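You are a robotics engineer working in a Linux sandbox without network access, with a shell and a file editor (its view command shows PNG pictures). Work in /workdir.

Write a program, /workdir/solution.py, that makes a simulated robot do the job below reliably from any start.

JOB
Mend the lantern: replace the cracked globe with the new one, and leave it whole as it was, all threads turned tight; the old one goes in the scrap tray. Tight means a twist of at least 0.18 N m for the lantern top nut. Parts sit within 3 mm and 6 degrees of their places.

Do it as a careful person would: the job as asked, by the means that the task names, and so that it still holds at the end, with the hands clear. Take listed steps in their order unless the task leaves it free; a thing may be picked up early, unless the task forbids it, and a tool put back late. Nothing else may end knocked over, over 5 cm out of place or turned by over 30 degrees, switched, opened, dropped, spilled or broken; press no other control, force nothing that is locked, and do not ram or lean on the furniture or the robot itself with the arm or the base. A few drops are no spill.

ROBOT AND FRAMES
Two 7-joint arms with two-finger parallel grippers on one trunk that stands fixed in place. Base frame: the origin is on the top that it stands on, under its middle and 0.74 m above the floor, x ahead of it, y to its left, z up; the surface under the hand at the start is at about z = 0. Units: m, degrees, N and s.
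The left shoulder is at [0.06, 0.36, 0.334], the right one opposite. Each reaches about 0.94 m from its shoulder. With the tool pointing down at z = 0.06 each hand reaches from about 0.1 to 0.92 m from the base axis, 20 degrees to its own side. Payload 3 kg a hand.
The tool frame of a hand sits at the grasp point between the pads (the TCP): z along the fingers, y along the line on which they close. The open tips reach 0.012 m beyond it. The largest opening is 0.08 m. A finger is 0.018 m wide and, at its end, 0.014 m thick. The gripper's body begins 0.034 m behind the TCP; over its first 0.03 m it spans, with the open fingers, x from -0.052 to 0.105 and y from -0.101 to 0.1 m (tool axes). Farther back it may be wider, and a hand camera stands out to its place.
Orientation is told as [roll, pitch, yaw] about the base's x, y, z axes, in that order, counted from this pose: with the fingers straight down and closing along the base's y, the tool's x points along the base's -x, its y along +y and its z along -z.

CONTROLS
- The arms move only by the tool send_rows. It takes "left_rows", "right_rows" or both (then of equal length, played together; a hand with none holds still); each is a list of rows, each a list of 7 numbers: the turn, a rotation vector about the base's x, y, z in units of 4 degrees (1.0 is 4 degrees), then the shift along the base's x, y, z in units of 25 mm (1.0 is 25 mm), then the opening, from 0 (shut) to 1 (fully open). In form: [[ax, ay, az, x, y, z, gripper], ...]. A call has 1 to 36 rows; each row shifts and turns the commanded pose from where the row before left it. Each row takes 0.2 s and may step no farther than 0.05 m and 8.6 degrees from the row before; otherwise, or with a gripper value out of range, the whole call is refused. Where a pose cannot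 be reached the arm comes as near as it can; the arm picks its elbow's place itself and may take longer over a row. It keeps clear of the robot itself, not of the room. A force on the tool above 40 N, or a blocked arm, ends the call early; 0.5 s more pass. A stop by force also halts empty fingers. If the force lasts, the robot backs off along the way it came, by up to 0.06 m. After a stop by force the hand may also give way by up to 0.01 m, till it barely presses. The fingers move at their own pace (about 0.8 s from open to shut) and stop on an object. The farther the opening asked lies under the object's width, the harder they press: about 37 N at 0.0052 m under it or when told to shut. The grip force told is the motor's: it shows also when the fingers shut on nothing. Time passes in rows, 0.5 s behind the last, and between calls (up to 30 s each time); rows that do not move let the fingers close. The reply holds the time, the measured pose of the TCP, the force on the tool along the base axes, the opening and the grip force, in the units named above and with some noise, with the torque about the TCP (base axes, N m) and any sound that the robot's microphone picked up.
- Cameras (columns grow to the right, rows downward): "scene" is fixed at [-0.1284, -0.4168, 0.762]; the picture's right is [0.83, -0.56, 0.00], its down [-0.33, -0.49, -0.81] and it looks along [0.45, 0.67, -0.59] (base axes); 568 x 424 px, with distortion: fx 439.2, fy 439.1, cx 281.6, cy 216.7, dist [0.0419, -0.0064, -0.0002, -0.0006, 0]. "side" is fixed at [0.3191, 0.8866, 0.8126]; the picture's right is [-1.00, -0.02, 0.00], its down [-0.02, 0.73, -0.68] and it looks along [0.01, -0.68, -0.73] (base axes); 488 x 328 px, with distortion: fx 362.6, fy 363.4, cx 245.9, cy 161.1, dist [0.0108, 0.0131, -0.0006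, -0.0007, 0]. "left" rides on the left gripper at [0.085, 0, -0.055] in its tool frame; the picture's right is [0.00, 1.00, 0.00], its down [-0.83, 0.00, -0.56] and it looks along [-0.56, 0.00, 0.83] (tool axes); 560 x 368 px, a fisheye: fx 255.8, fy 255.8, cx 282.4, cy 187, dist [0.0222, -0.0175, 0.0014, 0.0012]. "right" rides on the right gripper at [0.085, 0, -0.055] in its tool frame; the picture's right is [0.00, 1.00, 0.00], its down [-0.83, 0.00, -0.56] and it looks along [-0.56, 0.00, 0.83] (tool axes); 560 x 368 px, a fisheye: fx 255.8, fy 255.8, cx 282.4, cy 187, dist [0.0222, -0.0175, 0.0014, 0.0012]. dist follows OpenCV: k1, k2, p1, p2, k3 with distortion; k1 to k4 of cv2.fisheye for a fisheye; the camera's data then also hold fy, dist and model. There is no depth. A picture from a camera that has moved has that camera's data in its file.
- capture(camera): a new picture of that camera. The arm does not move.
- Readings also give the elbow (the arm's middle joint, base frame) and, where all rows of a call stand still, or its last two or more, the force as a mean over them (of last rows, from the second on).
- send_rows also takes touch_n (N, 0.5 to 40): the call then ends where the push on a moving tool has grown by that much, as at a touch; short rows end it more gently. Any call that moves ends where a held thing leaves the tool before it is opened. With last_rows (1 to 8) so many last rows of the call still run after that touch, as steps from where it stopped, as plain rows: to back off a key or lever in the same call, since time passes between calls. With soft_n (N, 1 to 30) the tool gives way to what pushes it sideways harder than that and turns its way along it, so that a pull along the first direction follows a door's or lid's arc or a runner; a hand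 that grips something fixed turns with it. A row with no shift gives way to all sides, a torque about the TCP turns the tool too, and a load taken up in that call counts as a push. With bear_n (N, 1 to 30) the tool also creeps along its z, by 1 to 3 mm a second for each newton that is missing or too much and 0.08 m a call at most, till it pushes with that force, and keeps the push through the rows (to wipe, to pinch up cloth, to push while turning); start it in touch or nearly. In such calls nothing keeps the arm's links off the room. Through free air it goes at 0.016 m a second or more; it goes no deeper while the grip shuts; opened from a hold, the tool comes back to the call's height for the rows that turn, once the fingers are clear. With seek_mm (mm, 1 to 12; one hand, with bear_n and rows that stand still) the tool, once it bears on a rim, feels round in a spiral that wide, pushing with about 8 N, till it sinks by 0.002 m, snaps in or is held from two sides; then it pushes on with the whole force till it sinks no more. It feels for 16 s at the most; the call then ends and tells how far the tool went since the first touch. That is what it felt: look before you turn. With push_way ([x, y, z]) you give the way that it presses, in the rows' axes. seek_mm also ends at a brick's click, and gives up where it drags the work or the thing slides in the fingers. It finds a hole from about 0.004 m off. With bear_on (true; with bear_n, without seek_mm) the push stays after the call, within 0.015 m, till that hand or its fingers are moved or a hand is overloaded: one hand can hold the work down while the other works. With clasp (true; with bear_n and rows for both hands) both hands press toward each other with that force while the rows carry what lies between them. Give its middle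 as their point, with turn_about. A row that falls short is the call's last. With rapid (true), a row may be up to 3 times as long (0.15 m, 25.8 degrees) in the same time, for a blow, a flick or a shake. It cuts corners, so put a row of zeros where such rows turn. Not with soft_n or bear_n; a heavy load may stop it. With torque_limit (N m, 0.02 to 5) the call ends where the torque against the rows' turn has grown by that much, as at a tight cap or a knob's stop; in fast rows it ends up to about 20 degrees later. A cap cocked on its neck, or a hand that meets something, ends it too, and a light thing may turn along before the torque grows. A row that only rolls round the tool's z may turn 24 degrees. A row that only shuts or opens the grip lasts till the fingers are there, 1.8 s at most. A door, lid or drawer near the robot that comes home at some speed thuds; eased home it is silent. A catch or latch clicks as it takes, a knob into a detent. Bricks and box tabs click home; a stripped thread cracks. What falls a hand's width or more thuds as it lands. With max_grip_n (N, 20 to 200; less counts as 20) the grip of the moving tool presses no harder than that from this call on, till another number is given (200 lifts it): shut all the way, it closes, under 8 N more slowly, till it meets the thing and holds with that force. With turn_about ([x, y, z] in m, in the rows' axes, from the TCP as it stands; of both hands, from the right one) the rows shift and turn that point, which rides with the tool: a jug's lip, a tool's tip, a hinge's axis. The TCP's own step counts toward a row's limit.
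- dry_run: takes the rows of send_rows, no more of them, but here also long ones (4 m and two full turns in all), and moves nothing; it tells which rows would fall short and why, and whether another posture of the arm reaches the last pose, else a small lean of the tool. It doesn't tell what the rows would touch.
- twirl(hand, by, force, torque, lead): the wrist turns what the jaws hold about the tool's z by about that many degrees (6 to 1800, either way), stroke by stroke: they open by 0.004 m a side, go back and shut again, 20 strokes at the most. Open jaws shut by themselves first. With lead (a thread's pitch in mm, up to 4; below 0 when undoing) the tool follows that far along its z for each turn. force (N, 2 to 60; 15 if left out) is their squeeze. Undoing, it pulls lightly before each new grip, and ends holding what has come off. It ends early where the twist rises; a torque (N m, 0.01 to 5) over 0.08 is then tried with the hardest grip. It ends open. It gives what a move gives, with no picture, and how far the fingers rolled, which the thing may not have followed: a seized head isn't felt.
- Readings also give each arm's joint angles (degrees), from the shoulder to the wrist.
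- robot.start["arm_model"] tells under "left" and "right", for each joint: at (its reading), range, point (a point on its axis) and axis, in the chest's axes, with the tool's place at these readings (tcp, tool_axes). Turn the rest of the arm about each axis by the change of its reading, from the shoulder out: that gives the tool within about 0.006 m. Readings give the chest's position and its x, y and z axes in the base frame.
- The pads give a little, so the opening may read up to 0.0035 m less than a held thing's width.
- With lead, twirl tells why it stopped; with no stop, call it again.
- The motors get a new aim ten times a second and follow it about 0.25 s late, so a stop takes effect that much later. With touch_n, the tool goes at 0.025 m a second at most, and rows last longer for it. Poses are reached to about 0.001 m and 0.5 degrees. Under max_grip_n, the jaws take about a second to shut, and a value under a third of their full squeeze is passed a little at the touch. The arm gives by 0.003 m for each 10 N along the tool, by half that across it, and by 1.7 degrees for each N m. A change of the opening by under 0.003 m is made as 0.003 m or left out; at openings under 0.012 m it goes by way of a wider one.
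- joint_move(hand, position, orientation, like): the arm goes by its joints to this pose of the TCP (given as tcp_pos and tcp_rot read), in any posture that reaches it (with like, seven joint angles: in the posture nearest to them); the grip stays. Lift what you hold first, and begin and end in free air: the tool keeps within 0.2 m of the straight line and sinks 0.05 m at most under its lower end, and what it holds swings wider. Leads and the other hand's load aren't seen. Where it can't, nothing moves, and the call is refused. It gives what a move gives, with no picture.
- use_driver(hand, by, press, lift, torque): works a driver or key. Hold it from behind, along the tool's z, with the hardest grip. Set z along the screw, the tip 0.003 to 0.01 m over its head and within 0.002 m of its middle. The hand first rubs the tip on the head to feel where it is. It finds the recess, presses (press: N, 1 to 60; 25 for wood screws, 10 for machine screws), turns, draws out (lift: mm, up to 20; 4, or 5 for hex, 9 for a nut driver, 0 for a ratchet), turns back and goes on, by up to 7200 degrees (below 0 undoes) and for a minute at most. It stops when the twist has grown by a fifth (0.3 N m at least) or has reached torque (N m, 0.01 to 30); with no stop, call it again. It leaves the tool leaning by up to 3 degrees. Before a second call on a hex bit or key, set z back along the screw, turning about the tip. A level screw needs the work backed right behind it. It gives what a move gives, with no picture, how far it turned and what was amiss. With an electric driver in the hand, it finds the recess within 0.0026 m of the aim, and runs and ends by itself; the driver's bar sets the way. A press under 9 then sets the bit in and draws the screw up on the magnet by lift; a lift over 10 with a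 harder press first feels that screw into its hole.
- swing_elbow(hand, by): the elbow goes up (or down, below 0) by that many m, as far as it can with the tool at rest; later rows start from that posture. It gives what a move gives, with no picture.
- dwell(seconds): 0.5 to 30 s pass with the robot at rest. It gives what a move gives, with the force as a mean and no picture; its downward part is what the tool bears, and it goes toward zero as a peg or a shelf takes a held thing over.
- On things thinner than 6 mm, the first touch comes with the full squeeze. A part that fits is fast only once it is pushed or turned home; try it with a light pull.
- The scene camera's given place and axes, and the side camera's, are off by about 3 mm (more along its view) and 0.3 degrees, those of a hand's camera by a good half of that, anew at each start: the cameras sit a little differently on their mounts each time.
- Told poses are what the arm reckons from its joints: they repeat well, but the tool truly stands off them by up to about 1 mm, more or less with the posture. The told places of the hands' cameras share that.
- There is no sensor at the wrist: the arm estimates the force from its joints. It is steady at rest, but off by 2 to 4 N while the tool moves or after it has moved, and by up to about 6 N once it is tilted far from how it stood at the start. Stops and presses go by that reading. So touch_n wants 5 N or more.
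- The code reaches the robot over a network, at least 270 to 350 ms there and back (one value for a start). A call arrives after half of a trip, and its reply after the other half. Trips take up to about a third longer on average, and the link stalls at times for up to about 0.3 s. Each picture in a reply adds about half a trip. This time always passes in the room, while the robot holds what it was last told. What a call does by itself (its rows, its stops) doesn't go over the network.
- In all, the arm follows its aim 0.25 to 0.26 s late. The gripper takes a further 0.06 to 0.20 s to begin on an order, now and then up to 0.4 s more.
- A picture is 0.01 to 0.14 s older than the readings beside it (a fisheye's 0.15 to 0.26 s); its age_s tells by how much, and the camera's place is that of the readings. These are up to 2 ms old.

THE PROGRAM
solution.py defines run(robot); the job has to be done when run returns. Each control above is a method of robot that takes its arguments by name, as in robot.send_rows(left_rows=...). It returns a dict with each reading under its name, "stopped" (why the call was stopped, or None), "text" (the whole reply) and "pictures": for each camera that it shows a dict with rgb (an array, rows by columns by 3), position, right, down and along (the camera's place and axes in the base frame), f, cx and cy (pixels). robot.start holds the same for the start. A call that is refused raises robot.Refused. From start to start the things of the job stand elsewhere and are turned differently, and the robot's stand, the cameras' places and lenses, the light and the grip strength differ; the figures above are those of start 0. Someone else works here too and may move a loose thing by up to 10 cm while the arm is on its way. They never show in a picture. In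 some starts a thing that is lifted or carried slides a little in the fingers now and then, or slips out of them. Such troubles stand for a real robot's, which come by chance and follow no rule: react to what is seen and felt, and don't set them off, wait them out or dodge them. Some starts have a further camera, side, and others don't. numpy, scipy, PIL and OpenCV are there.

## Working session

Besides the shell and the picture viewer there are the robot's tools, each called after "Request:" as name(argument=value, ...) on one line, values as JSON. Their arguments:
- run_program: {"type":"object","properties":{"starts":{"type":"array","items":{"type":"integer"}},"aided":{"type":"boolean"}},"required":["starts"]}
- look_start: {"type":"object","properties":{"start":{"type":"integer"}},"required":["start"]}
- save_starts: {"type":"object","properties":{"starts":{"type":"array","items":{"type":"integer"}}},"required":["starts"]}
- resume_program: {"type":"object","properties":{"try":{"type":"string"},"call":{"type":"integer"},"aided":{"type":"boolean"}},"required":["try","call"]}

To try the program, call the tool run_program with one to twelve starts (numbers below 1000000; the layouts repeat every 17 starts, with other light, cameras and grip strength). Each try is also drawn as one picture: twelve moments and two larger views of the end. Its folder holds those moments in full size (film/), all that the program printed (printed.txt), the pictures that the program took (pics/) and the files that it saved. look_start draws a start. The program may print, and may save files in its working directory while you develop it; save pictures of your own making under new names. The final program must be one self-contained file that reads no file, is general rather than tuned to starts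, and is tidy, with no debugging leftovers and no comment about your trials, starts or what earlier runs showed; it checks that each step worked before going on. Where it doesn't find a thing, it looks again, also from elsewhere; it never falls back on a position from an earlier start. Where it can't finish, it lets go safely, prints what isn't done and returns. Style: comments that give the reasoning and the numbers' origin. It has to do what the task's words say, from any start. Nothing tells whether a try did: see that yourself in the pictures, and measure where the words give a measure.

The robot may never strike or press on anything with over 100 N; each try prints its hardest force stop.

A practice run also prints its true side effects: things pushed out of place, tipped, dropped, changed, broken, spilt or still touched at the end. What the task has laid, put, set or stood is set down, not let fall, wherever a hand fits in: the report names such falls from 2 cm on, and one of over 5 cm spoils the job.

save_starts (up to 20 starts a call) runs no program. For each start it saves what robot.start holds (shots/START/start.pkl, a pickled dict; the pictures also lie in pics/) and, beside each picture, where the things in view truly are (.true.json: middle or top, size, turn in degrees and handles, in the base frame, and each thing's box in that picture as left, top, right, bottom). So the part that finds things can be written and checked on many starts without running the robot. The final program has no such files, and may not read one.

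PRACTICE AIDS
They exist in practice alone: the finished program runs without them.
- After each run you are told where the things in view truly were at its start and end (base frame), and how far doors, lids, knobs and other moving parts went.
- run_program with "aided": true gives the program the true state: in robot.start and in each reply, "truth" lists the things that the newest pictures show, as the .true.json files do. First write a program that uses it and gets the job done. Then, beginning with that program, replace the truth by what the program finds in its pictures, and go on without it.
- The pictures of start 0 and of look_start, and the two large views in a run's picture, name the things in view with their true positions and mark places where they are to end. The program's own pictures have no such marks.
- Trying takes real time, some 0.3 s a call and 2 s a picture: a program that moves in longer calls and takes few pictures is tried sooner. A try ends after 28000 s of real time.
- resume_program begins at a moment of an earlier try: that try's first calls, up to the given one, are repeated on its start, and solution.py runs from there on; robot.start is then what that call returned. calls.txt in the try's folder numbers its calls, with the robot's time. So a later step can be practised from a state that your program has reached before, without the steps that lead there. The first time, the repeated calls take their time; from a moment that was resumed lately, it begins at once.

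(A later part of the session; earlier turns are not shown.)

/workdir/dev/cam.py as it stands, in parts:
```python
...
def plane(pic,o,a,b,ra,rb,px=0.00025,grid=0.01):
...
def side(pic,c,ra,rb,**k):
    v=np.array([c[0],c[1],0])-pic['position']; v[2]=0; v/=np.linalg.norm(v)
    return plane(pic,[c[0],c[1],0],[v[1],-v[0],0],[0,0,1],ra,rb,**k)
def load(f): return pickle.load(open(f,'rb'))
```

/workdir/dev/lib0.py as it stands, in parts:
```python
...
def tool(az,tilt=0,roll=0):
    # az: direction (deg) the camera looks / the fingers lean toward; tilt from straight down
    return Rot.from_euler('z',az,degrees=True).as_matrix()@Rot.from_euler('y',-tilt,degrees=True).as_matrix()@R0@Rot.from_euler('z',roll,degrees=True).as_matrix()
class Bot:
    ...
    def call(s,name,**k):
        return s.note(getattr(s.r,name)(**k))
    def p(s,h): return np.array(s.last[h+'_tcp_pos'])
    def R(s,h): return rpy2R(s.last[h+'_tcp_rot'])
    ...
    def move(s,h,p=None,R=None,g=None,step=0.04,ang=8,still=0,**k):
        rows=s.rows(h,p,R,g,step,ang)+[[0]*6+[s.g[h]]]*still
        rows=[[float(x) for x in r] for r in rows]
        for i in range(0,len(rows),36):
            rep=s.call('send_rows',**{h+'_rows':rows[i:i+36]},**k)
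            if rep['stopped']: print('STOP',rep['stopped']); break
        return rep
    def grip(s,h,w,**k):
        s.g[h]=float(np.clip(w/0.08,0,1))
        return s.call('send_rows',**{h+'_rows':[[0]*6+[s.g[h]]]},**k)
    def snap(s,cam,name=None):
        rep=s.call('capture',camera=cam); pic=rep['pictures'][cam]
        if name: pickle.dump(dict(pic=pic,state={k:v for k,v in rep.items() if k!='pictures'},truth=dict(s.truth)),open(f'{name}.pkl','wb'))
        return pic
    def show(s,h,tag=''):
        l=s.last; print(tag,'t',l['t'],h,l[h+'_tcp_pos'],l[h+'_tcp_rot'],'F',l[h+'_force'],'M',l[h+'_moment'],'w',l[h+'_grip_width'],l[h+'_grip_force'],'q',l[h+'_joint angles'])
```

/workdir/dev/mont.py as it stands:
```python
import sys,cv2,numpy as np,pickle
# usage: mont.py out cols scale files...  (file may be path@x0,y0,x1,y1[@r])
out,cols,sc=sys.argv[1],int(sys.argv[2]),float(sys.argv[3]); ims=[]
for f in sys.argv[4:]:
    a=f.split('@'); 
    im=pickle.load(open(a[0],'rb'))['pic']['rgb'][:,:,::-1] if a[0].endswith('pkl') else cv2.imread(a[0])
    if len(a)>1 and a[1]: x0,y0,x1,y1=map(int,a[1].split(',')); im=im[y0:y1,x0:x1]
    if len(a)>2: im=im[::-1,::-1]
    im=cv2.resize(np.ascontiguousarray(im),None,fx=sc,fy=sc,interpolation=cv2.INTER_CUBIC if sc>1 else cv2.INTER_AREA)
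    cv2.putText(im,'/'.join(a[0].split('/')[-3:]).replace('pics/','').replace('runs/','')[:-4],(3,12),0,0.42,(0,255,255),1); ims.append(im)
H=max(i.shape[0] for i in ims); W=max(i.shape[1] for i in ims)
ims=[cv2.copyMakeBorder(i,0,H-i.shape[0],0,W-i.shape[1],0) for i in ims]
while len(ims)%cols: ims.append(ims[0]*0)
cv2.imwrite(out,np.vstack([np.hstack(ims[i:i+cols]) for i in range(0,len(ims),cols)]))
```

View /workdir/dev/a.png

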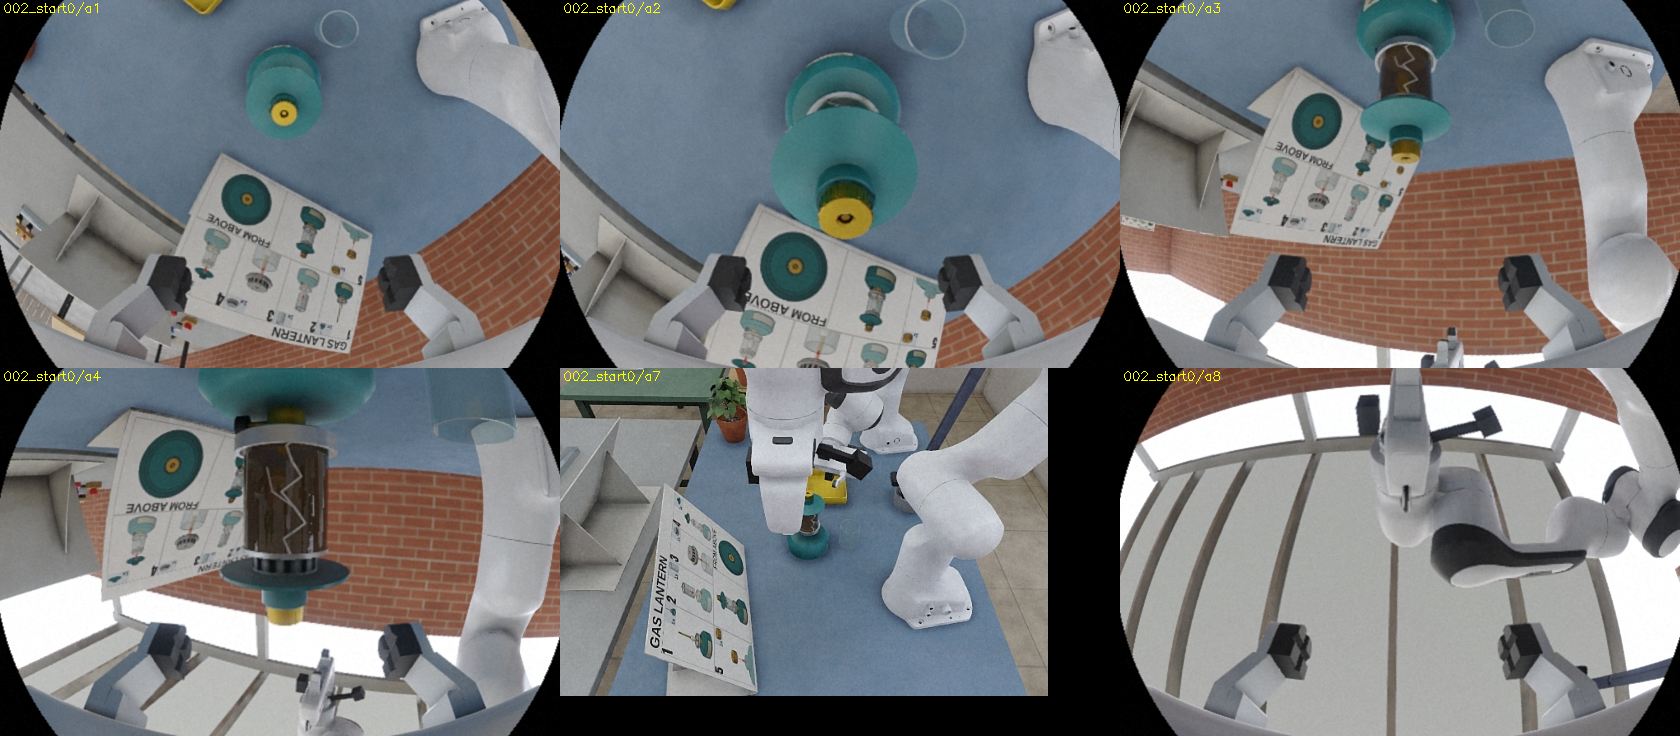

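```bash
cd /workdir/dev; sed -i "s/state={k:v for k,v in rep.items() if k!='pictures'}/state={k:v for k,v in s.last.items() if k!='pictures'}/" lib0.py; python3 -c "
from cam import *
d=load('../runs/002_start0/a4.pkl'); print(d['state'].keys(), d['state']['text'])
a=side(d['pic'],[0.329,0.187],(-0.07,0.07),(0.02,0.21))
d=load('../runs/002_start0/a8.pkl'); print(d['pic']['position'])
b=plane(d['pic'],[0.33,0.30,0.4],[-1,0,0],[0,0,1],(-0.11,0.13),(-0.03,0.255),px=0.000375)
d=load('../runs/002_start0/a9.pkl'); 
c=plane(d['pic'],[0.33,0.30,0.4],[1,0,0],[0,0,1],(-0.03,0.13),(-0.03,0.255),px=0.000375)
cv2.imwrite('a.png',np.hstack([a[:760],b[:760],c[:760]]))
"
```

```text
dict_keys(['stopped', 'text', 'taken', 'truth']) taken
[0.3312 0.036  0.3195]
```

View /workdir/dev/a.png

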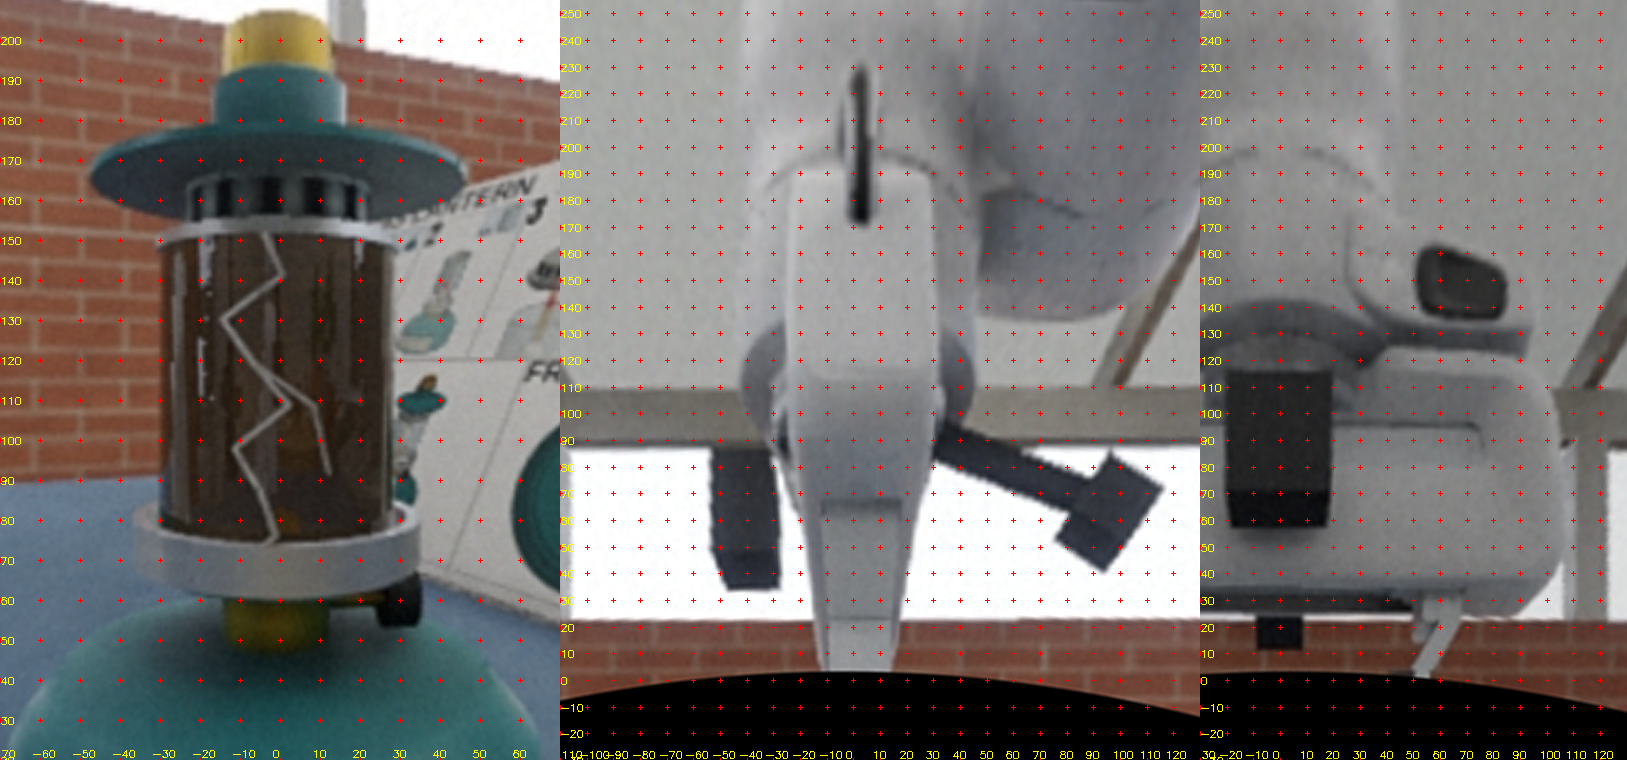

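```bash
cd /workdir; cat > dev/e2.py <<'EOF'
def short(rep):
    print('   >>',rep['stopped'],'|',' | '.join(l for l in rep['text'].split('\n') if not l.startswith(('left_','right_','chest','t:'))))
def tr(b,*names):
    for n in names:
        t=b.truth.get(n); print('   truth',n,t and (t['centre'],t['yaw'],t['tilt']))
def run(robot):
    b=Bot(robot)
    c=np.array(b.truth['gas lantern base']['centre']); c[2]=0
    b.move('left',[0.25,0.6,0.46],tool(30))
    h='right'
    b.move(h,c+[0,0,0.30],tool(45),g=0.6,still=2); b.show(h); b.snap(h,'a1')
    b.move(h,c+[0,0,0.225],tool(45),still=2); b.show(h); b.snap(h,'a2')
    b.move(h,c+[0,0,0.201],tool(45),still=2,step=0.01); b.show(h); b.snap(h,'a3')
    short(b.grip(h,0,max_grip_n=40)); b.show(h); b.snap(h,'a4')
    for i in range(12):
        rep=b.move(h,None,Rot.from_euler('z',2,degrees=True).as_matrix()@b.R(h),still=3); b.show(h); tr(b,'gas lantern base','lantern top nut')
    b.snap(h,'a5');tr(b,'gas lantern base','lantern top nut','lantern hood')
    for i in range(4):
        rep=b.call('twirl',hand=h,by=-720,force=20,lead=-1.0); short(rep); b.show(h); b.snap(h,f'b{i}'); tr(b,'gas lantern base','lantern top nut','lantern hood')
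        if b.last[h+'_grip_force']>3: break
EOF
cat dev/lib0.py dev/e2.py > solution.py
```

```text
(no output)
```

Request:
run_program(starts=[0], aided=true)

```text
start 0: the program ran to its end; ended at 117 s after 24 calls; force stops 0; side effects: lamp nut is still touched; picture: runs/003_start0/film.png
truly, at the start (base frame, m): gas lantern base middle [0.329, 0.187, 0.099], turned -11.0 degrees; new globe middle [0.209, 0.178, 0.035], turned -62.0 degrees; lantern hood middle [0.329, 0.187, 0.174], turned -11.0 degrees; lantern top nut middle [0.329, 0.187, 0.193], turned -11.0 degrees; cracked globe middle [0.329, 0.187, 0.112], turned -11.0 degrees; scrap tray top [0.27, -0.06, 0.004], turned -90.0 degrees; leaflet middle [0.567, 0.426, 0.133], turned -78.0 degrees
truly, at the end (base frame, m): gas lantern base middle [0.315, 0.205, 0.099], turned -163.0 degrees; new globe middle [0.209, 0.178, 0.035], turned -62.0 degrees; lantern hood middle [0.315, 0.205, 0.174], turned -163.0 degrees; lantern top nut middle [0.315, 0.205, 0.193], turned -161.0 degrees; cracked globe middle [0.315, 0.205, 0.112], turned -163.0 degrees; scrap tray top [0.27, -0.06, 0.004], turned -90.0 degrees; scrap tray middle [0.27, -0.06, 0.015], turned -90.0 degrees; leaflet middle [0.567, 0.426, 0.133], turned -78.0 degrees
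1881, 0.2016] [0.2, 0.1, 56.9] F [-1.3, 0.8, -0.6] M [0.15, 0.18, 0.12] w 0.0244 36.9 q [47.1, 20.3, 17.7, 112.6, -7.8, 48.4, 12.1]
   truth gas lantern base ([0.329, 0.186, 0.099], -11.0, 0)
   truth lantern top nut ([0.329, 0.186, 0.194], -11.0, 0)
 t 23.4 right [0.3294, 0.1882, 0.2017] [0.2, 0.1, 58.8] F [-1.9, 1.5, 0.2] M [0.18, 0.13, 0.27] w 0.024 36.9 q [46.8, 20.3, 18.0, 112.6, -8.0, 48.4, 10.2]
   truth gas lantern base ([0.329, 0.186, 0.099], -11.0, 0)
   truth lantern top nut ([0.329, 0.186, 0.194], -11.0, 0)
 t 25.1 right [0.3293, 0.1876, 0.2016] [0.2, 0.2, 60.9] F [-1.7, -1.3, 0.5] M [0.05, 0.15, 0.06] w 0.024 37.0 q [46.5, 20.3, 18.3, 112.6, -8.1, 48.5, 8.3]
   truth gas lantern base ([0.329, 0.185, 0.099], -10.0, 0)
   truth lantern top nut ([0.329, 0.185, 0.193], -10.0, 0)
 t 26.7 right [0.3293, 0.1878, 0.2016] [0.1, 0.2, 62.2] F [1.5, 0.5, 0.3] M [0.09, 0.34, -0.03] w 0.024 37.1 q [46.4, 20.3, 18.5, 112.6, -8.3, 48.5, 7.1]
   truth gas lantern base ([0.329, 0.185, 0.099], -10.0, 0)
   truth lantern top nut ([0.329, 0.185, 0.193], -9.0, 0)
 t 28.4 right [0.3292, 0.1877, 0.2016] [0.1, 0.2, 64.5] F [0.7, -0.8, -0.2] M [-0.1, 0.37, -0.23] w 0.024 37.3 q [46.1, 20.4, 18.8, 112.6, -8.4, 48.6, 4.9]
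   truth gas lantern base ([0.329, 0.185, 0.099], -9.0, 0)
   truth lantern top nut ([0.329, 0.185, 0.193], -8.0, 0)
 t 30.0 right [0.3291, 0.1877, 0.2016] [0.1, 0.2, 66.5] F [1.2, 0.5, 0.0] M [-0.12, 0.37, -0.15] w 0.024 36.7 q [45.8, 20.4, 19.1, 112.6, -8.6, 48.6, 3.0]
   truth gas lantern base ([0.329, 0.185, 0.099], -7.0, 0)
   truth lantern top nut ([0.329, 0.185, 0.193], -7.0, 0)
 t 31.6 right [0.3289, 0.1873, 0.2018] [0.2, 0.2, 68.7] F [-1.4, 0.9, 0.6] M [-0.09, 0.15, -0.1] w 0.024 37.1 q [45.5, 20.4, 19.4, 112.6, -8.7, 48.6, 0.9]
   truth gas lantern base ([0.329, 0.185, 0.099], -6.0, 0)
   truth lantern top nut ([0.329, 0.185, 0.193], -5.0, 0)
   truth gas lantern base ([0.329, 0.185, 0.099], -6.0, 0)
   truth lantern top nut ([0.329, 0.185, 0.193], -5.0, 0)
   truth lantern hood ([0.329, 0.185, 0.174], -6.0, 0)
   >> the grip shut on nothing | fingers rolled: -626.0 | strokes: 9 | stopped: the grip shut on nothing
 t 116.6 right [0.3289, 0.1873, 0.2027] [0.0, -0.1, 106.9] F [0.5, -0.9, 0.7] M [0.05, 0.38, 0.2] w 0.0 28.8 q [35.8, 21.8, 29.8, 112.7, -14.0, 48.9, -33.8]
   truth gas lantern base ([0.315, 0.205, 0.099], -163.0, 0)
   truth lantern top nut ([0.315, 0.205, 0.193], -161.0, 0)
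   truth lantern hood ([0.315, 0.205, 0.174], -163.0, 0)
```

```bash
cd /workdir; R=runs/003_start0; grep -v truth $R/printed.txt | cut -c1-125 | head -13; python3 dev/mont.py dev/a.png 3 2 $R/a{2,3,4}.pkl@140,150,420,368
```

```text
 t 4.9 right [0.3285, 0.1877, 0.3002] [-0.1, 0.0, 45.1] F [0.2, -0.5, -0.8] M [0.17, 0.09, 0.01] w 0.048 0.0 q [48.4, 12.7, 1
 t 7.1 right [0.329, 0.1861, 0.2242] [-0.1, 0.0, 45.1] F [1.6, 0.8, 0.3] M [-0.06, 0.31, 0.14] w 0.048 0.0 q [48.6, 17.8, 16.
 t 9.4 right [0.3297, 0.1873, 0.2018] [-0.1, 0.0, 45.1] F [0.3, 0.6, 0.6] M [-0.2, 0.23, 0.2] w 0.048 0.0 q [48.8, 20.0, 15.8
   >> None | right joints allow a turn about the tool's z of: [100.0, -260.0]
 t 11.4 right [0.3292, 0.1877, 0.2017] [0.3, 0.1, 44.8] F [-1.1, 1.2, 0.2] M [0.13, 0.23, 0.05] w 0.0252 36.6 q [48.7, 20.0, 
 t 13.6 right [0.3293, 0.1878, 0.2017] [0.3, 0.1, 46.5] F [0.6, 0.2, -0.3] M [0.3, 0.19, 0.0] w 0.0252 36.8 q [48.5, 20.1, 16
 t 15.2 right [0.3292, 0.1877, 0.2017] [0.3, 0.1, 48.6] F [-0.9, 0.3, 0.5] M [0.11, 0.37, 0.03] w 0.0248 36.7 q [48.2, 20.1, 
 t 16.9 right [0.3292, 0.1878, 0.2017] [0.2, 0.1, 50.6] F [-0.4, 0.2, 0.3] M [0.22, 0.02, 0.01] w 0.0248 36.8 q [47.9, 20.1, 
 t 18.5 right [0.3292, 0.1878, 0.2017] [0.2, 0.1, 52.7] F [-2.5, 1.6, 0.1] M [0.01, 0.19, 0.08] w 0.0248 37.2 q [47.7, 20.2, 
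 t 20.1 right [0.3293, 0.1881, 0.2016] [0.2, 0.1, 54.9] F [-1.0, 1.2, -0.8] M [0.01, 0.2, 0.12] w 0.0248 36.9 q [47.3, 20.2, 
 t 21.8 right [0.3294, 0.1881, 0.2016] [0.2, 0.1, 56.9] F [-1.3, 0.8, -0.6] M [0.15, 0.18, 0.12] w 0.0244 36.9 q [47.1, 20.3,
 t 23.4 right [0.3294, 0.1882, 0.2017] [0.2, 0.1, 58.8] F [-1.9, 1.5, 0.2] M [0.18, 0.13, 0.27] w 0.024 36.9 q [46.8, 20.3, 1
 t 25.1 right [0.3293, 0.1876, 0.2016] [0.2, 0.2, 60.9] F [-1.7, -1.3, 0.5] M [0.05, 0.15, 0.06] w 0.024 37.0 q [46.5, 20.3, 
```

View /workdir/dev/a.png

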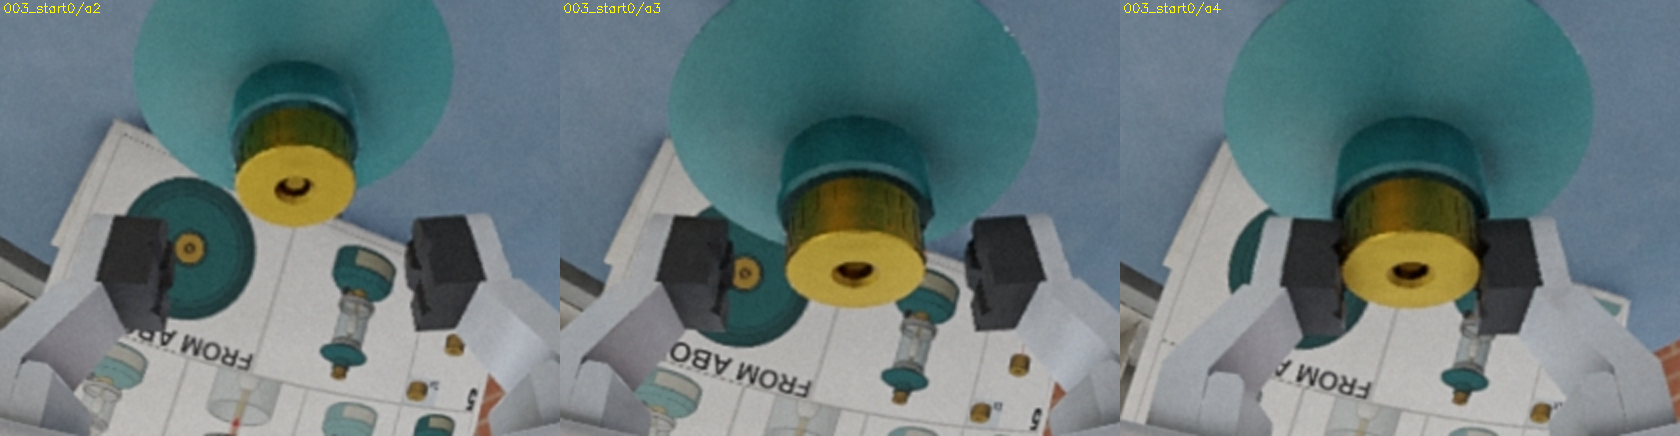

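```bash
cd /workdir; cat >> dev/lib0.py <<'EOF'
def short(rep):
    print('   >>',rep['stopped'],'|',' | '.join(l for l in rep['text'].split('\n') if not l.startswith(('left_','right_','chest','t:'))))
def tr(b,*names):
    print('   truth',[(n[-6:],b.truth[n]['centre'],b.truth[n]['yaw'],b.truth[n]['tilt']) for n in names if n in b.truth])
def roll(b,h,deg,per=8,dz=0,still=0,**k):
    n=int(np.ceil(abs(deg)/per)); z=-b.R(h)[:,2]
    rows=[[0,0,deg/n/4,0,0,dz/n/0.025,b.g[h]]]*n+[[0]*6+[b.g[h]]]*still
    return b.call('send_rows',**{h+'_rows':rows},**k)
EOF
cat > dev/e3.py <<'EOF'
def run(robot):
    b=Bot(robot)
    c=np.array(b.truth['gas lantern base']['centre']); c[2]=0
    b.move('left',[0.25,0.6,0.46],tool(30))
    h='right'; N=('gas lantern base','lantern top nut','lantern hood')
    b.move(h,c+[0,0,0.26],tool(-60),g=0.6,still=2); b.show(h)
    b.move(h,c+[0,0,0.2005],tool(-60),still=2,step=0.02); b.show(h)
    short(b.grip(h,0,max_grip_n=60)); b.show(h)
    short(b.call('send_rows',right_rows=[[0]*7]*10,bear_n=20)); b.show(h)
    for i in range(6):
        short(roll(b,h,10,per=2,still=3,bear_n=20)); b.show(h); tr(b,*N)
    for i in range(2):
        short(roll(b,h,60,per=8,still=3,bear_n=20)); b.show(h); tr(b,*N)
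    b.snap(h,'a1'); tr(b,*N)
    b.grip(h,0.04); b.show(h)
    for i in range(4):
        rep=b.call('twirl',hand=h,by=-720,force=20,lead=-1.0); short(rep); b.show(h); b.snap(h,f'b{i}'); tr(b,*N)
        if b.last[h+'_grip_force']>3: break
EOF
cat dev/lib0.py dev/e3.py > solution.py
```

```text
(no output)
```

Request:
run_program(starts=[0], aided=true)

```text
start 0: the program ran to its end; ended at 212 s after 21 calls; force stops 0; side effects: lamp nut is still touched; picture: runs/004_start0/film.png
truly, at the start (base frame, m): gas lantern base middle [0.329, 0.187, 0.099], turned -11.0 degrees; new globe middle [0.209, 0.178, 0.035], turned -62.0 degrees; lantern hood middle [0.329, 0.187, 0.174], turned -11.0 degrees; lantern top nut middle [0.329, 0.187, 0.193], turned -11.0 degrees; cracked globe middle [0.329, 0.187, 0.112], turned -11.0 degrees; scrap tray top [0.27, -0.06, 0.004], turned -90.0 degrees; leaflet middle [0.567, 0.426, 0.133], turned -78.0 degrees
truly, at the end (base frame, m): gas lantern base middle [0.33, 0.187, 0.099], turned -8.0 degrees; new globe middle [0.209, 0.178, 0.035], turned -62.0 degrees; lantern hood middle [0.33, 0.187, 0.175], turned -7.0 degrees; lantern top nut middle [0.33, 0.187, 0.205], turned 146.0 degrees; cracked globe middle [0.33, 0.186, 0.112], turned -8.0 degrees; scrap tray top [0.27, -0.06, 0.004], turned -90.0 degrees; scrap tray middle [0.27, -0.06, 0.015], turned -90.0 degrees; leaflet middle [0.567, 0.426, 0.133], turned -78.0 degrees
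, -310.0]
 t 25.9 right [0.3274, 0.1869, 0.1999] [0.3, 0.0, -0.1] F [-5.8, -6.8, 20.0] M [-0.34, 0.43, 0.15] w 0.024 37.1 q [75.4, 19.5, -12.2, 113.5, 5.7, 47.3, 60.2]
   truth [('n base', [0.33, 0.187, 0.099], -9.0, 0), ('op nut', [0.33, 0.187, 0.194], 34.0, 0), ('n hood', [0.33, 0.186, 0.175], -9.0, 0)]
   >> None | right joints allow a turn about the tool's z of: [120.0, -250.0]
 t 28.9 right [0.3289, 0.1864, 0.2002] [0.3, -0.6, 59.7] F [-4.3, -7.5, 20.4] M [-0.28, 0.05, 0.12] w 0.024 37.2 q [65.7, 19.0, -2.1, 113.7, 1.3, 46.7, 3.2]
   truth [('n base', [0.33, 0.188, 0.099], -9.0, 0), ('op nut', [0.33, 0.188, 0.194], 94.0, 0), ('n hood', [0.33, 0.187, 0.175], -8.0, 0)]
   >> None | right joints allow a turn about the tool's z of: [180.0, -190.0]
 t 32.0 right [0.3308, 0.1859, 0.2001] [-0.1, -0.5, 119.4] F [-0.6, -7.1, 19.1] M [-0.23, 0.16, 0.1] w 0.024 37.3 q [56.2, 19.3, 7.8, 113.4, -3.0, 47.2, -53.8]
   truth [('n base', [0.33, 0.187, 0.099], -9.0, 0), ('op nut', [0.33, 0.187, 0.194], 154.0, 0), ('n hood', [0.33, 0.187, 0.175], -8.0, 0)]
   truth [('n base', [0.33, 0.187, 0.099], -9.0, 0), ('op nut', [0.33, 0.187, 0.194], 154.0, 0), ('n hood', [0.33, 0.187, 0.175], -8.0, 0)]
 t 34.2 right [0.3309, 0.1857, 0.1999] [0.0, -0.5, 119.4] F [-0.7, 0.7, 0.1] M [-0.01, 0.08, 0.22] w 0.04 0.1 q [56.0, 19.3, 7.9, 113.4, -3.0, 47.2, -53.9]
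   >> None | fingers rolled: -720.0 | strokes: 6
 t 97.2 right [0.3296, 0.1871, 0.203] [-0.1, -0.4, 120.1] F [1.3, 0.4, -0.7] M [0.06, 0.31, 0.07] w 0.0384 0.0 q [35.9, 21.6, 29.5, 112.9, -13.6, 48.7, -47.4]
   truth [('n base', [0.33, 0.187, 0.099], -8.0, 0), ('op nut', [0.33, 0.187, 0.196], 155.0, 0), ('n hood', [0.33, 0.187, 0.175], -8.0, 0)]
   >> None | fingers rolled: -720.0 | strokes: 6
 t 162.1 right [0.3293, 0.1873, 0.2049] [-0.5, -0.3, 120.4] F [0.1, -0.5, 0.2] M [-0.08, 0.14, 0.03] w 0.0384 0.0 q [32.5, 22.1, 33.3, 112.9, -16.0, 48.8, -46.0]
   truth [('n base', [0.33, 0.187, 0.099], -8.0, 0), ('op nut', [0.33, 0.187, 0.198], 156.0, 0), ('n hood', [0.33, 0.187, 0.175], -7.0, 0)]
   >> it has come off its thread and is still held | fingers rolled: -710.0 | strokes: 5 | stopped: it has come off its thread and is still held
 t 211.8 right [0.3296, 0.1869, 0.2114] [-0.2, 0.7, -69.6] F [1.2, 1.2, -1.1] M [-0.09, 0.3, 0.15] w 0.0244 18.3 q [6.8, 36.2, 63.6, 110.8, -38.1, 57.3, -202.5]
   truth [('n base', [0.33, 0.187, 0.099], -8.0, 0), ('op nut', [0.33, 0.187, 0.205], 146.0, 1), ('n hood', [0.33, 0.187, 0.175], -7.0, 0)]
```

```bash
cd /workdir; cut -c1-190 $(ls -d runs/* | tail -1)/printed.txt | grep -v "joints allow" | sed 's/ q \[.*//' | head -24
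```

```text
 t 5.3 right [0.3289, 0.1872, 0.26] [0.0, 0.1, -59.8] F [0.4, -1.4, -1.0] M [0.13, 0.29, 0.14] w 0.048 0.1
 t 7.2 right [0.3286, 0.1869, 0.2012] [0.0, 0.0, -60.3] F [1.8, 0.8, 0.6] M [-0.08, 0.32, 0.14] w 0.048 0.0
 t 8.4 right [0.3283, 0.1868, 0.2013] [0.0, 0.0, -60.3] F [0.7, 0.0, 0.7] M [-0.09, 0.35, 0.12] w 0.0252 36.9
 t 11.2 right [0.3284, 0.1874, 0.2009] [0.1, 0.2, -60.2] F [-3.1, -6.5, 20.1] M [-0.06, 0.52, 0.16] w 0.0248 37.4
 t 13.7 right [0.3274, 0.188, 0.1997] [0.3, 0.1, -50.4] F [-4.0, -2.9, 19.0] M [0.19, 0.38, 0.11] w 0.0244 36.9
   truth [('n base', [0.329, 0.187, 0.099], -11.0, 0), ('op nut', [0.329, 0.187, 0.193], -11.0, 0), ('n hood', [0.329, 0.187, 0.174], -11.0, 0)]
 t 16.1 right [0.327, 0.1882, 0.1997] [0.2, 0.2, -40.8] F [-4.4, -1.3, 19.6] M [-0.17, 0.6, -0.27] w 0.024 37.4
   truth [('n base', [0.329, 0.187, 0.099], -10.0, 0), ('op nut', [0.329, 0.187, 0.193], -7.0, 0), ('n hood', [0.328, 0.187, 0.174], -10.0, 0)]
 t 18.6 right [0.3273, 0.1878, 0.1997] [0.2, 0.0, -30.5] F [-7.9, -5.1, 20.9] M [-0.14, 0.31, -0.05] w 0.024 37.1
   truth [('n base', [0.329, 0.187, 0.099], -10.0, 0), ('op nut', [0.329, 0.187, 0.194], 3.0, 0), ('n hood', [0.329, 0.187, 0.175], -10.0, 0)]
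 t 21.0 right [0.3275, 0.1875, 0.1997] [0.2, -0.1, -20.5] F [-5.2, -7.8, 19.3] M [-0.02, 0.45, 0.15] w 0.024 37.0
   truth [('n base', [0.329, 0.187, 0.099], -10.0, 0), ('op nut', [0.33, 0.187, 0.194], 13.0, 0), ('n hood', [0.329, 0.186, 0.175], -9.0, 0)]
 t 23.5 right [0.3274, 0.1872, 0.1999] [0.3, -0.1, -10.3] F [-5.0, -5.4, 18.9] M [-0.17, 0.28, 0.16] w 0.024 37.1
   truth [('n base', [0.33, 0.187, 0.099], -10.0, 0), ('op nut', [0.33, 0.187, 0.194], 23.0, 0), ('n hood', [0.329, 0.186, 0.175], -9.0, 0)]
 t 25.9 right [0.3274, 0.1869, 0.1999] [0.3, 0.0, -0.1] F [-5.8, -6.8, 20.0] M [-0.34, 0.43, 0.15] w 0.024 37.1
   truth [('n base', [0.33, 0.187, 0.099], -9.0, 0), ('op nut', [0.33, 0.187, 0.194], 34.0, 0), ('n hood', [0.33, 0.186, 0.175], -9.0, 0)]
 t 28.9 right [0.3289, 0.1864, 0.2002] [0.3, -0.6, 59.7] F [-4.3, -7.5, 20.4] M [-0.28, 0.05, 0.12] w 0.024 37.2
   truth [('n base', [0.33, 0.188, 0.099], -9.0, 0), ('op nut', [0.33, 0.188, 0.194], 94.0, 0), ('n hood', [0.33, 0.187, 0.175], -8.0, 0)]
 t 32.0 right [0.3308, 0.1859, 0.2001] [-0.1, -0.5, 119.4] F [-0.6, -7.1, 19.1] M [-0.23, 0.16, 0.1] w 0.024 37.3
   truth [('n base', [0.33, 0.187, 0.099], -9.0, 0), ('op nut', [0.33, 0.187, 0.194], 154.0, 0), ('n hood', [0.33, 0.187, 0.175], -8.0, 0)]
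   truth [('n base', [0.33, 0.187, 0.099], -9.0, 0), ('op nut', [0.33, 0.187, 0.194], 154.0, 0), ('n hood', [0.33, 0.187, 0.175], -8.0, 0)]
 t 34.2 right [0.3309, 0.1857, 0.1999] [0.0, -0.5, 119.4] F [-0.7, 0.7, 0.1] M [-0.01, 0.08, 0.22] w 0.04 0.1
   >> None | fingers rolled: -720.0 | strokes: 6
 t 97.2 right [0.3296, 0.1871, 0.203] [-0.1, -0.4, 120.1] F [1.3, 0.4, -0.7] M [0.06, 0.31, 0.07] w 0.0384 0.0
```

```bash
cd /workdir; tail -3 runs/004_start0/calls.txt; cat > dev/e4.py <<'EOF'
def run(robot):
    b=Bot(robot); h='right'; N=('gas lantern base','lantern top nut','lantern hood','vent ring','cracked globe')
    c=np.array([0.33,0.187,0]); up=lambda z:np.array([0,0,z])
    b.move(h,c+up(0.26),None,step=0.02); b.snap(h,'n1')
    short(b.call('joint_move',hand=h,position=list(c+up(0.27)),orientation=[0,0,45],like=[55,15,5,110,0,55,15])); b.show(h)
    P={'nut':np.array([0.44,0.02,0]),'hood':np.array([0.45,-0.10,0]),'ring':np.array([0.42,-0.22,0])}
    b.move(h,P['nut']+up(0.26),tool(45)); b.move(h,P['nut']+up(0.03)); 
    short(b.move(h,P['nut']+up(0.0),step=0.004,touch_n=6)); b.show(h); b.snap(h,'n2'); b.grip(h,0.05); b.move(h,P['nut']+up(0.06),still=1); b.snap(h,'n3'); tr(b,*N)
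    b.move(h,P['nut']+up(0.26)); b.move(h,c+up(0.26)); b.move(h,c+up(0.22),still=1); b.snap(h,'h1')
    b.move(h,c+up(0.188),step=0.01,still=1); b.grip(h,0,max_grip_n=20); b.show(h); b.snap(h,'h2')
    b.move(h,c+up(0.26),step=0.01,still=1); b.show(h); b.snap(h,'h3'); tr(b,*N)
    b.move(h,P['hood']+up(0.26)); b.move(h,P['hood']+up(0.04)); 
    short(b.move(h,P['hood']+up(0.01),step=0.004,touch_n=6)); b.show(h); b.grip(h,0.07); b.move(h,P['hood']+up(0.08),still=1); b.snap(h,'h4'); tr(b,*N)
    b.move(h,P['hood']+up(0.26)); b.move(h,c+up(0.26)); b.move(h,c+up(0.22),still=1); b.snap(h,'r1')
    b.move(h,c+up(0.175),step=0.01,still=1);
    short(b.move(h,c+up(0.15),step=0.002,touch_n=6)); b.show(h); b.snap(h,'r2')
    b.move(h,b.p(h)+up(0.003),still=1); b.grip(h,0); b.show(h); b.snap(h,'r3')
    b.move(h,c+up(0.25),step=0.01,still=1); b.show(h); b.snap(h,'r4'); tr(b,*N)
    b.move(h,P['ring']+up(0.25)); b.move(h,P['ring']+up(0.04)); 
    short(b.move(h,P['ring']+up(0.01),step=0.004,touch_n=6)); b.show(h); b.grip(h,0.08); b.move(h,P['ring']+up(0.06),still=1); b.snap(h,'r5'); tr(b,*N)
    b.move(h,P['ring']+up(0.26)); b.move(h,c+up(0.26)); b.move(h,c+up(0.22),still=1); b.snap(h,'g1'); tr(b,*N)
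EOF
cat dev/lib0.py dev/e4.py > solution.py
```

```text
19 162.4 s capture
20 211.8 s twirl
21 212.1 s capture
```

Request:
resume_program(try="004_start0", call=21, aided=true)

```text
start 0: the program ran to its end; ended at 294 s after 47 calls; force stops 0; side effects: none; picture: runs/005_start0/film.png
truly, at the start (base frame, m): gas lantern base middle [0.329, 0.187, 0.099], turned -11.0 degrees; new globe middle [0.209, 0.178, 0.035], turned -62.0 degrees; lantern hood middle [0.329, 0.187, 0.174], turned -11.0 degrees; lantern top nut middle [0.329, 0.187, 0.193], turned -11.0 degrees; cracked globe middle [0.329, 0.187, 0.112], turned -11.0 degrees; scrap tray top [0.27, -0.06, 0.004], turned -90.0 degrees; leaflet middle [0.567, 0.426, 0.133], turned -78.0 degrees
truly, at the end (base frame, m): gas lantern base middle [0.33, 0.187, 0.099], turned -8.0 degrees; new globe middle [0.209, 0.178, 0.035], turned -62.0 degrees; lantern hood middle [0.451, -0.1, 0.013], turned -7.0 degrees; lantern top nut middle [0.441, 0.021, 0.007], turned -99.0 degrees; cracked globe middle [0.33, 0.186, 0.112], turned -8.0 degrees; scrap tray top [0.27, -0.06, 0.004], turned -90.0 degrees; scrap tray middle [0.27, -0.06, 0.015], turned -90.0 degrees; leaflet middle [0.567, 0.426, 0.133], turned -78.0 degrees
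 -7.0, 0), (' globe', [0.33, 0.186, 0.112], -8.0, 0)]
STOP stopped in row 10 (right hand): the force on the tool changed by as much as was asked; the commanded pose now lies on the row's line, as far along as the tool got
   >> stopped in row 10 (right hand): the force on the tool changed by as much as was asked; the commanded pose now lies on the row's line, as far along as the tool got | right joints allow a turn about the tool's z of: [130.0, -260.0] | stopped in row 10 (right hand): the force on the tool changed by as much as was asked; the commanded pose now lies on the row's line, as far along as the tool got
 t 267.1 right [0.3304, 0.1874, 0.1626] [0.1, 0.0, 44.8] F [1.1, 0.5, -0.1] M [-0.14, 0.11, 0.17] w 0.0696 0.2 q [56.5, 23.1, 7.6, 113.8, -4.2, 43.3, 21.7]
 t 271.2 right [0.3303, 0.1877, 0.1654] [0.0, 0.0, 44.8] F [0.6, 0.6, -2.4] M [0.04, 0.18, 0.14] w 0.0432 18.3 q [56.4, 22.9, 7.6, 113.7, -4.2, 43.6, 21.7]
 t 274.5 right [0.3301, 0.1865, 0.2506] [0.1, 0.0, 44.8] F [0.8, 1.2, -2.1] M [-0.01, 0.36, -0.08] w 0.0432 18.2 q [55.5, 15.4, 8.7, 110.9, -2.8, 53.9, 20.8]
   truth [('n base', [0.33, 0.187, 0.099], -8.0, 0), ('op nut', [0.441, 0.021, 0.007], -99.0, 0), ('n hood', [0.451, -0.1, 0.013], -7.0, 0), ('t ring', [0.33, 0.186, 0.237], -7.0, 0), (' globe', [0.33, 0.186, 0.112], -8.0, 0)]
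STOP stopped in row 6 (right hand): the force on the tool changed by as much as was asked; the commanded pose now lies on the row's line, as far along as the tool got
   >> stopped in row 6 (right hand): the force on the tool changed by as much as was asked; the commanded pose now lies on the row's line, as far along as the tool got | right joints allow a turn about the tool's z of: [190.0, -230.0] | stopped in row 6 (right hand): the force on the tool changed by as much as was asked; the commanded pose now lies on the row's line, as far along as the tool got
 t 282.2 right [0.4207, -0.2188, 0.0243] [0.1, 0.0, 44.8] F [1.2, 0.9, -0.1] M [-0.08, 0.4, 0.14] w 0.0428 18.0 q [29.4, 19.3, -4.5, 155.1, 15.5, 5.9, -35.1]
   truth [('n base', [0.33, 0.187, 0.099], -8.0, 0), ('op nut', [0.441, 0.021, 0.007], -99.0, 0), ('n hood', [0.451, -0.1, 0.013], -7.0, 0), ('t ring', [0.421, -0.22, 0.011], -7.0, 0), (' globe', [0.33, 0.186, 0.112], -8.0, 0)]
   truth [('n base', [0.33, 0.187, 0.099], -8.0, 0), ('op nut', [0.441, 0.021, 0.007], -99.0, 0), ('n hood', [0.451, -0.1, 0.013], -7.0, 0), ('t ring', [0.421, -0.22, 0.011], -7.0, 0), (' globe', [0.33, 0.186, 0.112], -8.0, 0)]
```

```bash
cd /workdir; R=runs/005_start0; grep '^ t' $R/printed.txt | cut -c1-110 | head -5; python3 dev/mont.py dev/a.png 4 1.5 $R/{n2,n3,h1,h2,h3,h4,r1,r3,r4,r5,g1,n1}.pkl@140,100,420,350
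```

```text
 t 220.6 right [0.3305, 0.1869, 0.2696] [0.0, 0.0, 45.2] F [-0.2, 0.5, -2.1] M [-0.11, 0.07, 0.06] w 0.024 37.
 t 227.5 right [0.4403, 0.0207, 0.0134] [0.2, -0.1, 44.9] F [-0.1, 0.2, 0.1] M [-0.01, 0.03, 0.26] w 0.024 36.
 t 242.5 right [0.3291, 0.1877, 0.1876] [0.1, 0.0, 44.8] F [-0.3, -0.5, -0.9] M [0.07, -0.03, -0.06] w 0.0316 
 t 245.7 right [0.3301, 0.1863, 0.261] [0.1, 0.0, 44.8] F [1.9, 0.6, -1.6] M [0.05, 0.37, -0.05] w 0.0316 18.9
 t 252.7 right [0.4507, -0.0999, 0.0254] [0.1, 0.0, 44.8] F [0.5, 0.3, 1.4] M [-0.05, 0.08, 0.29] w 0.0316 18.
```

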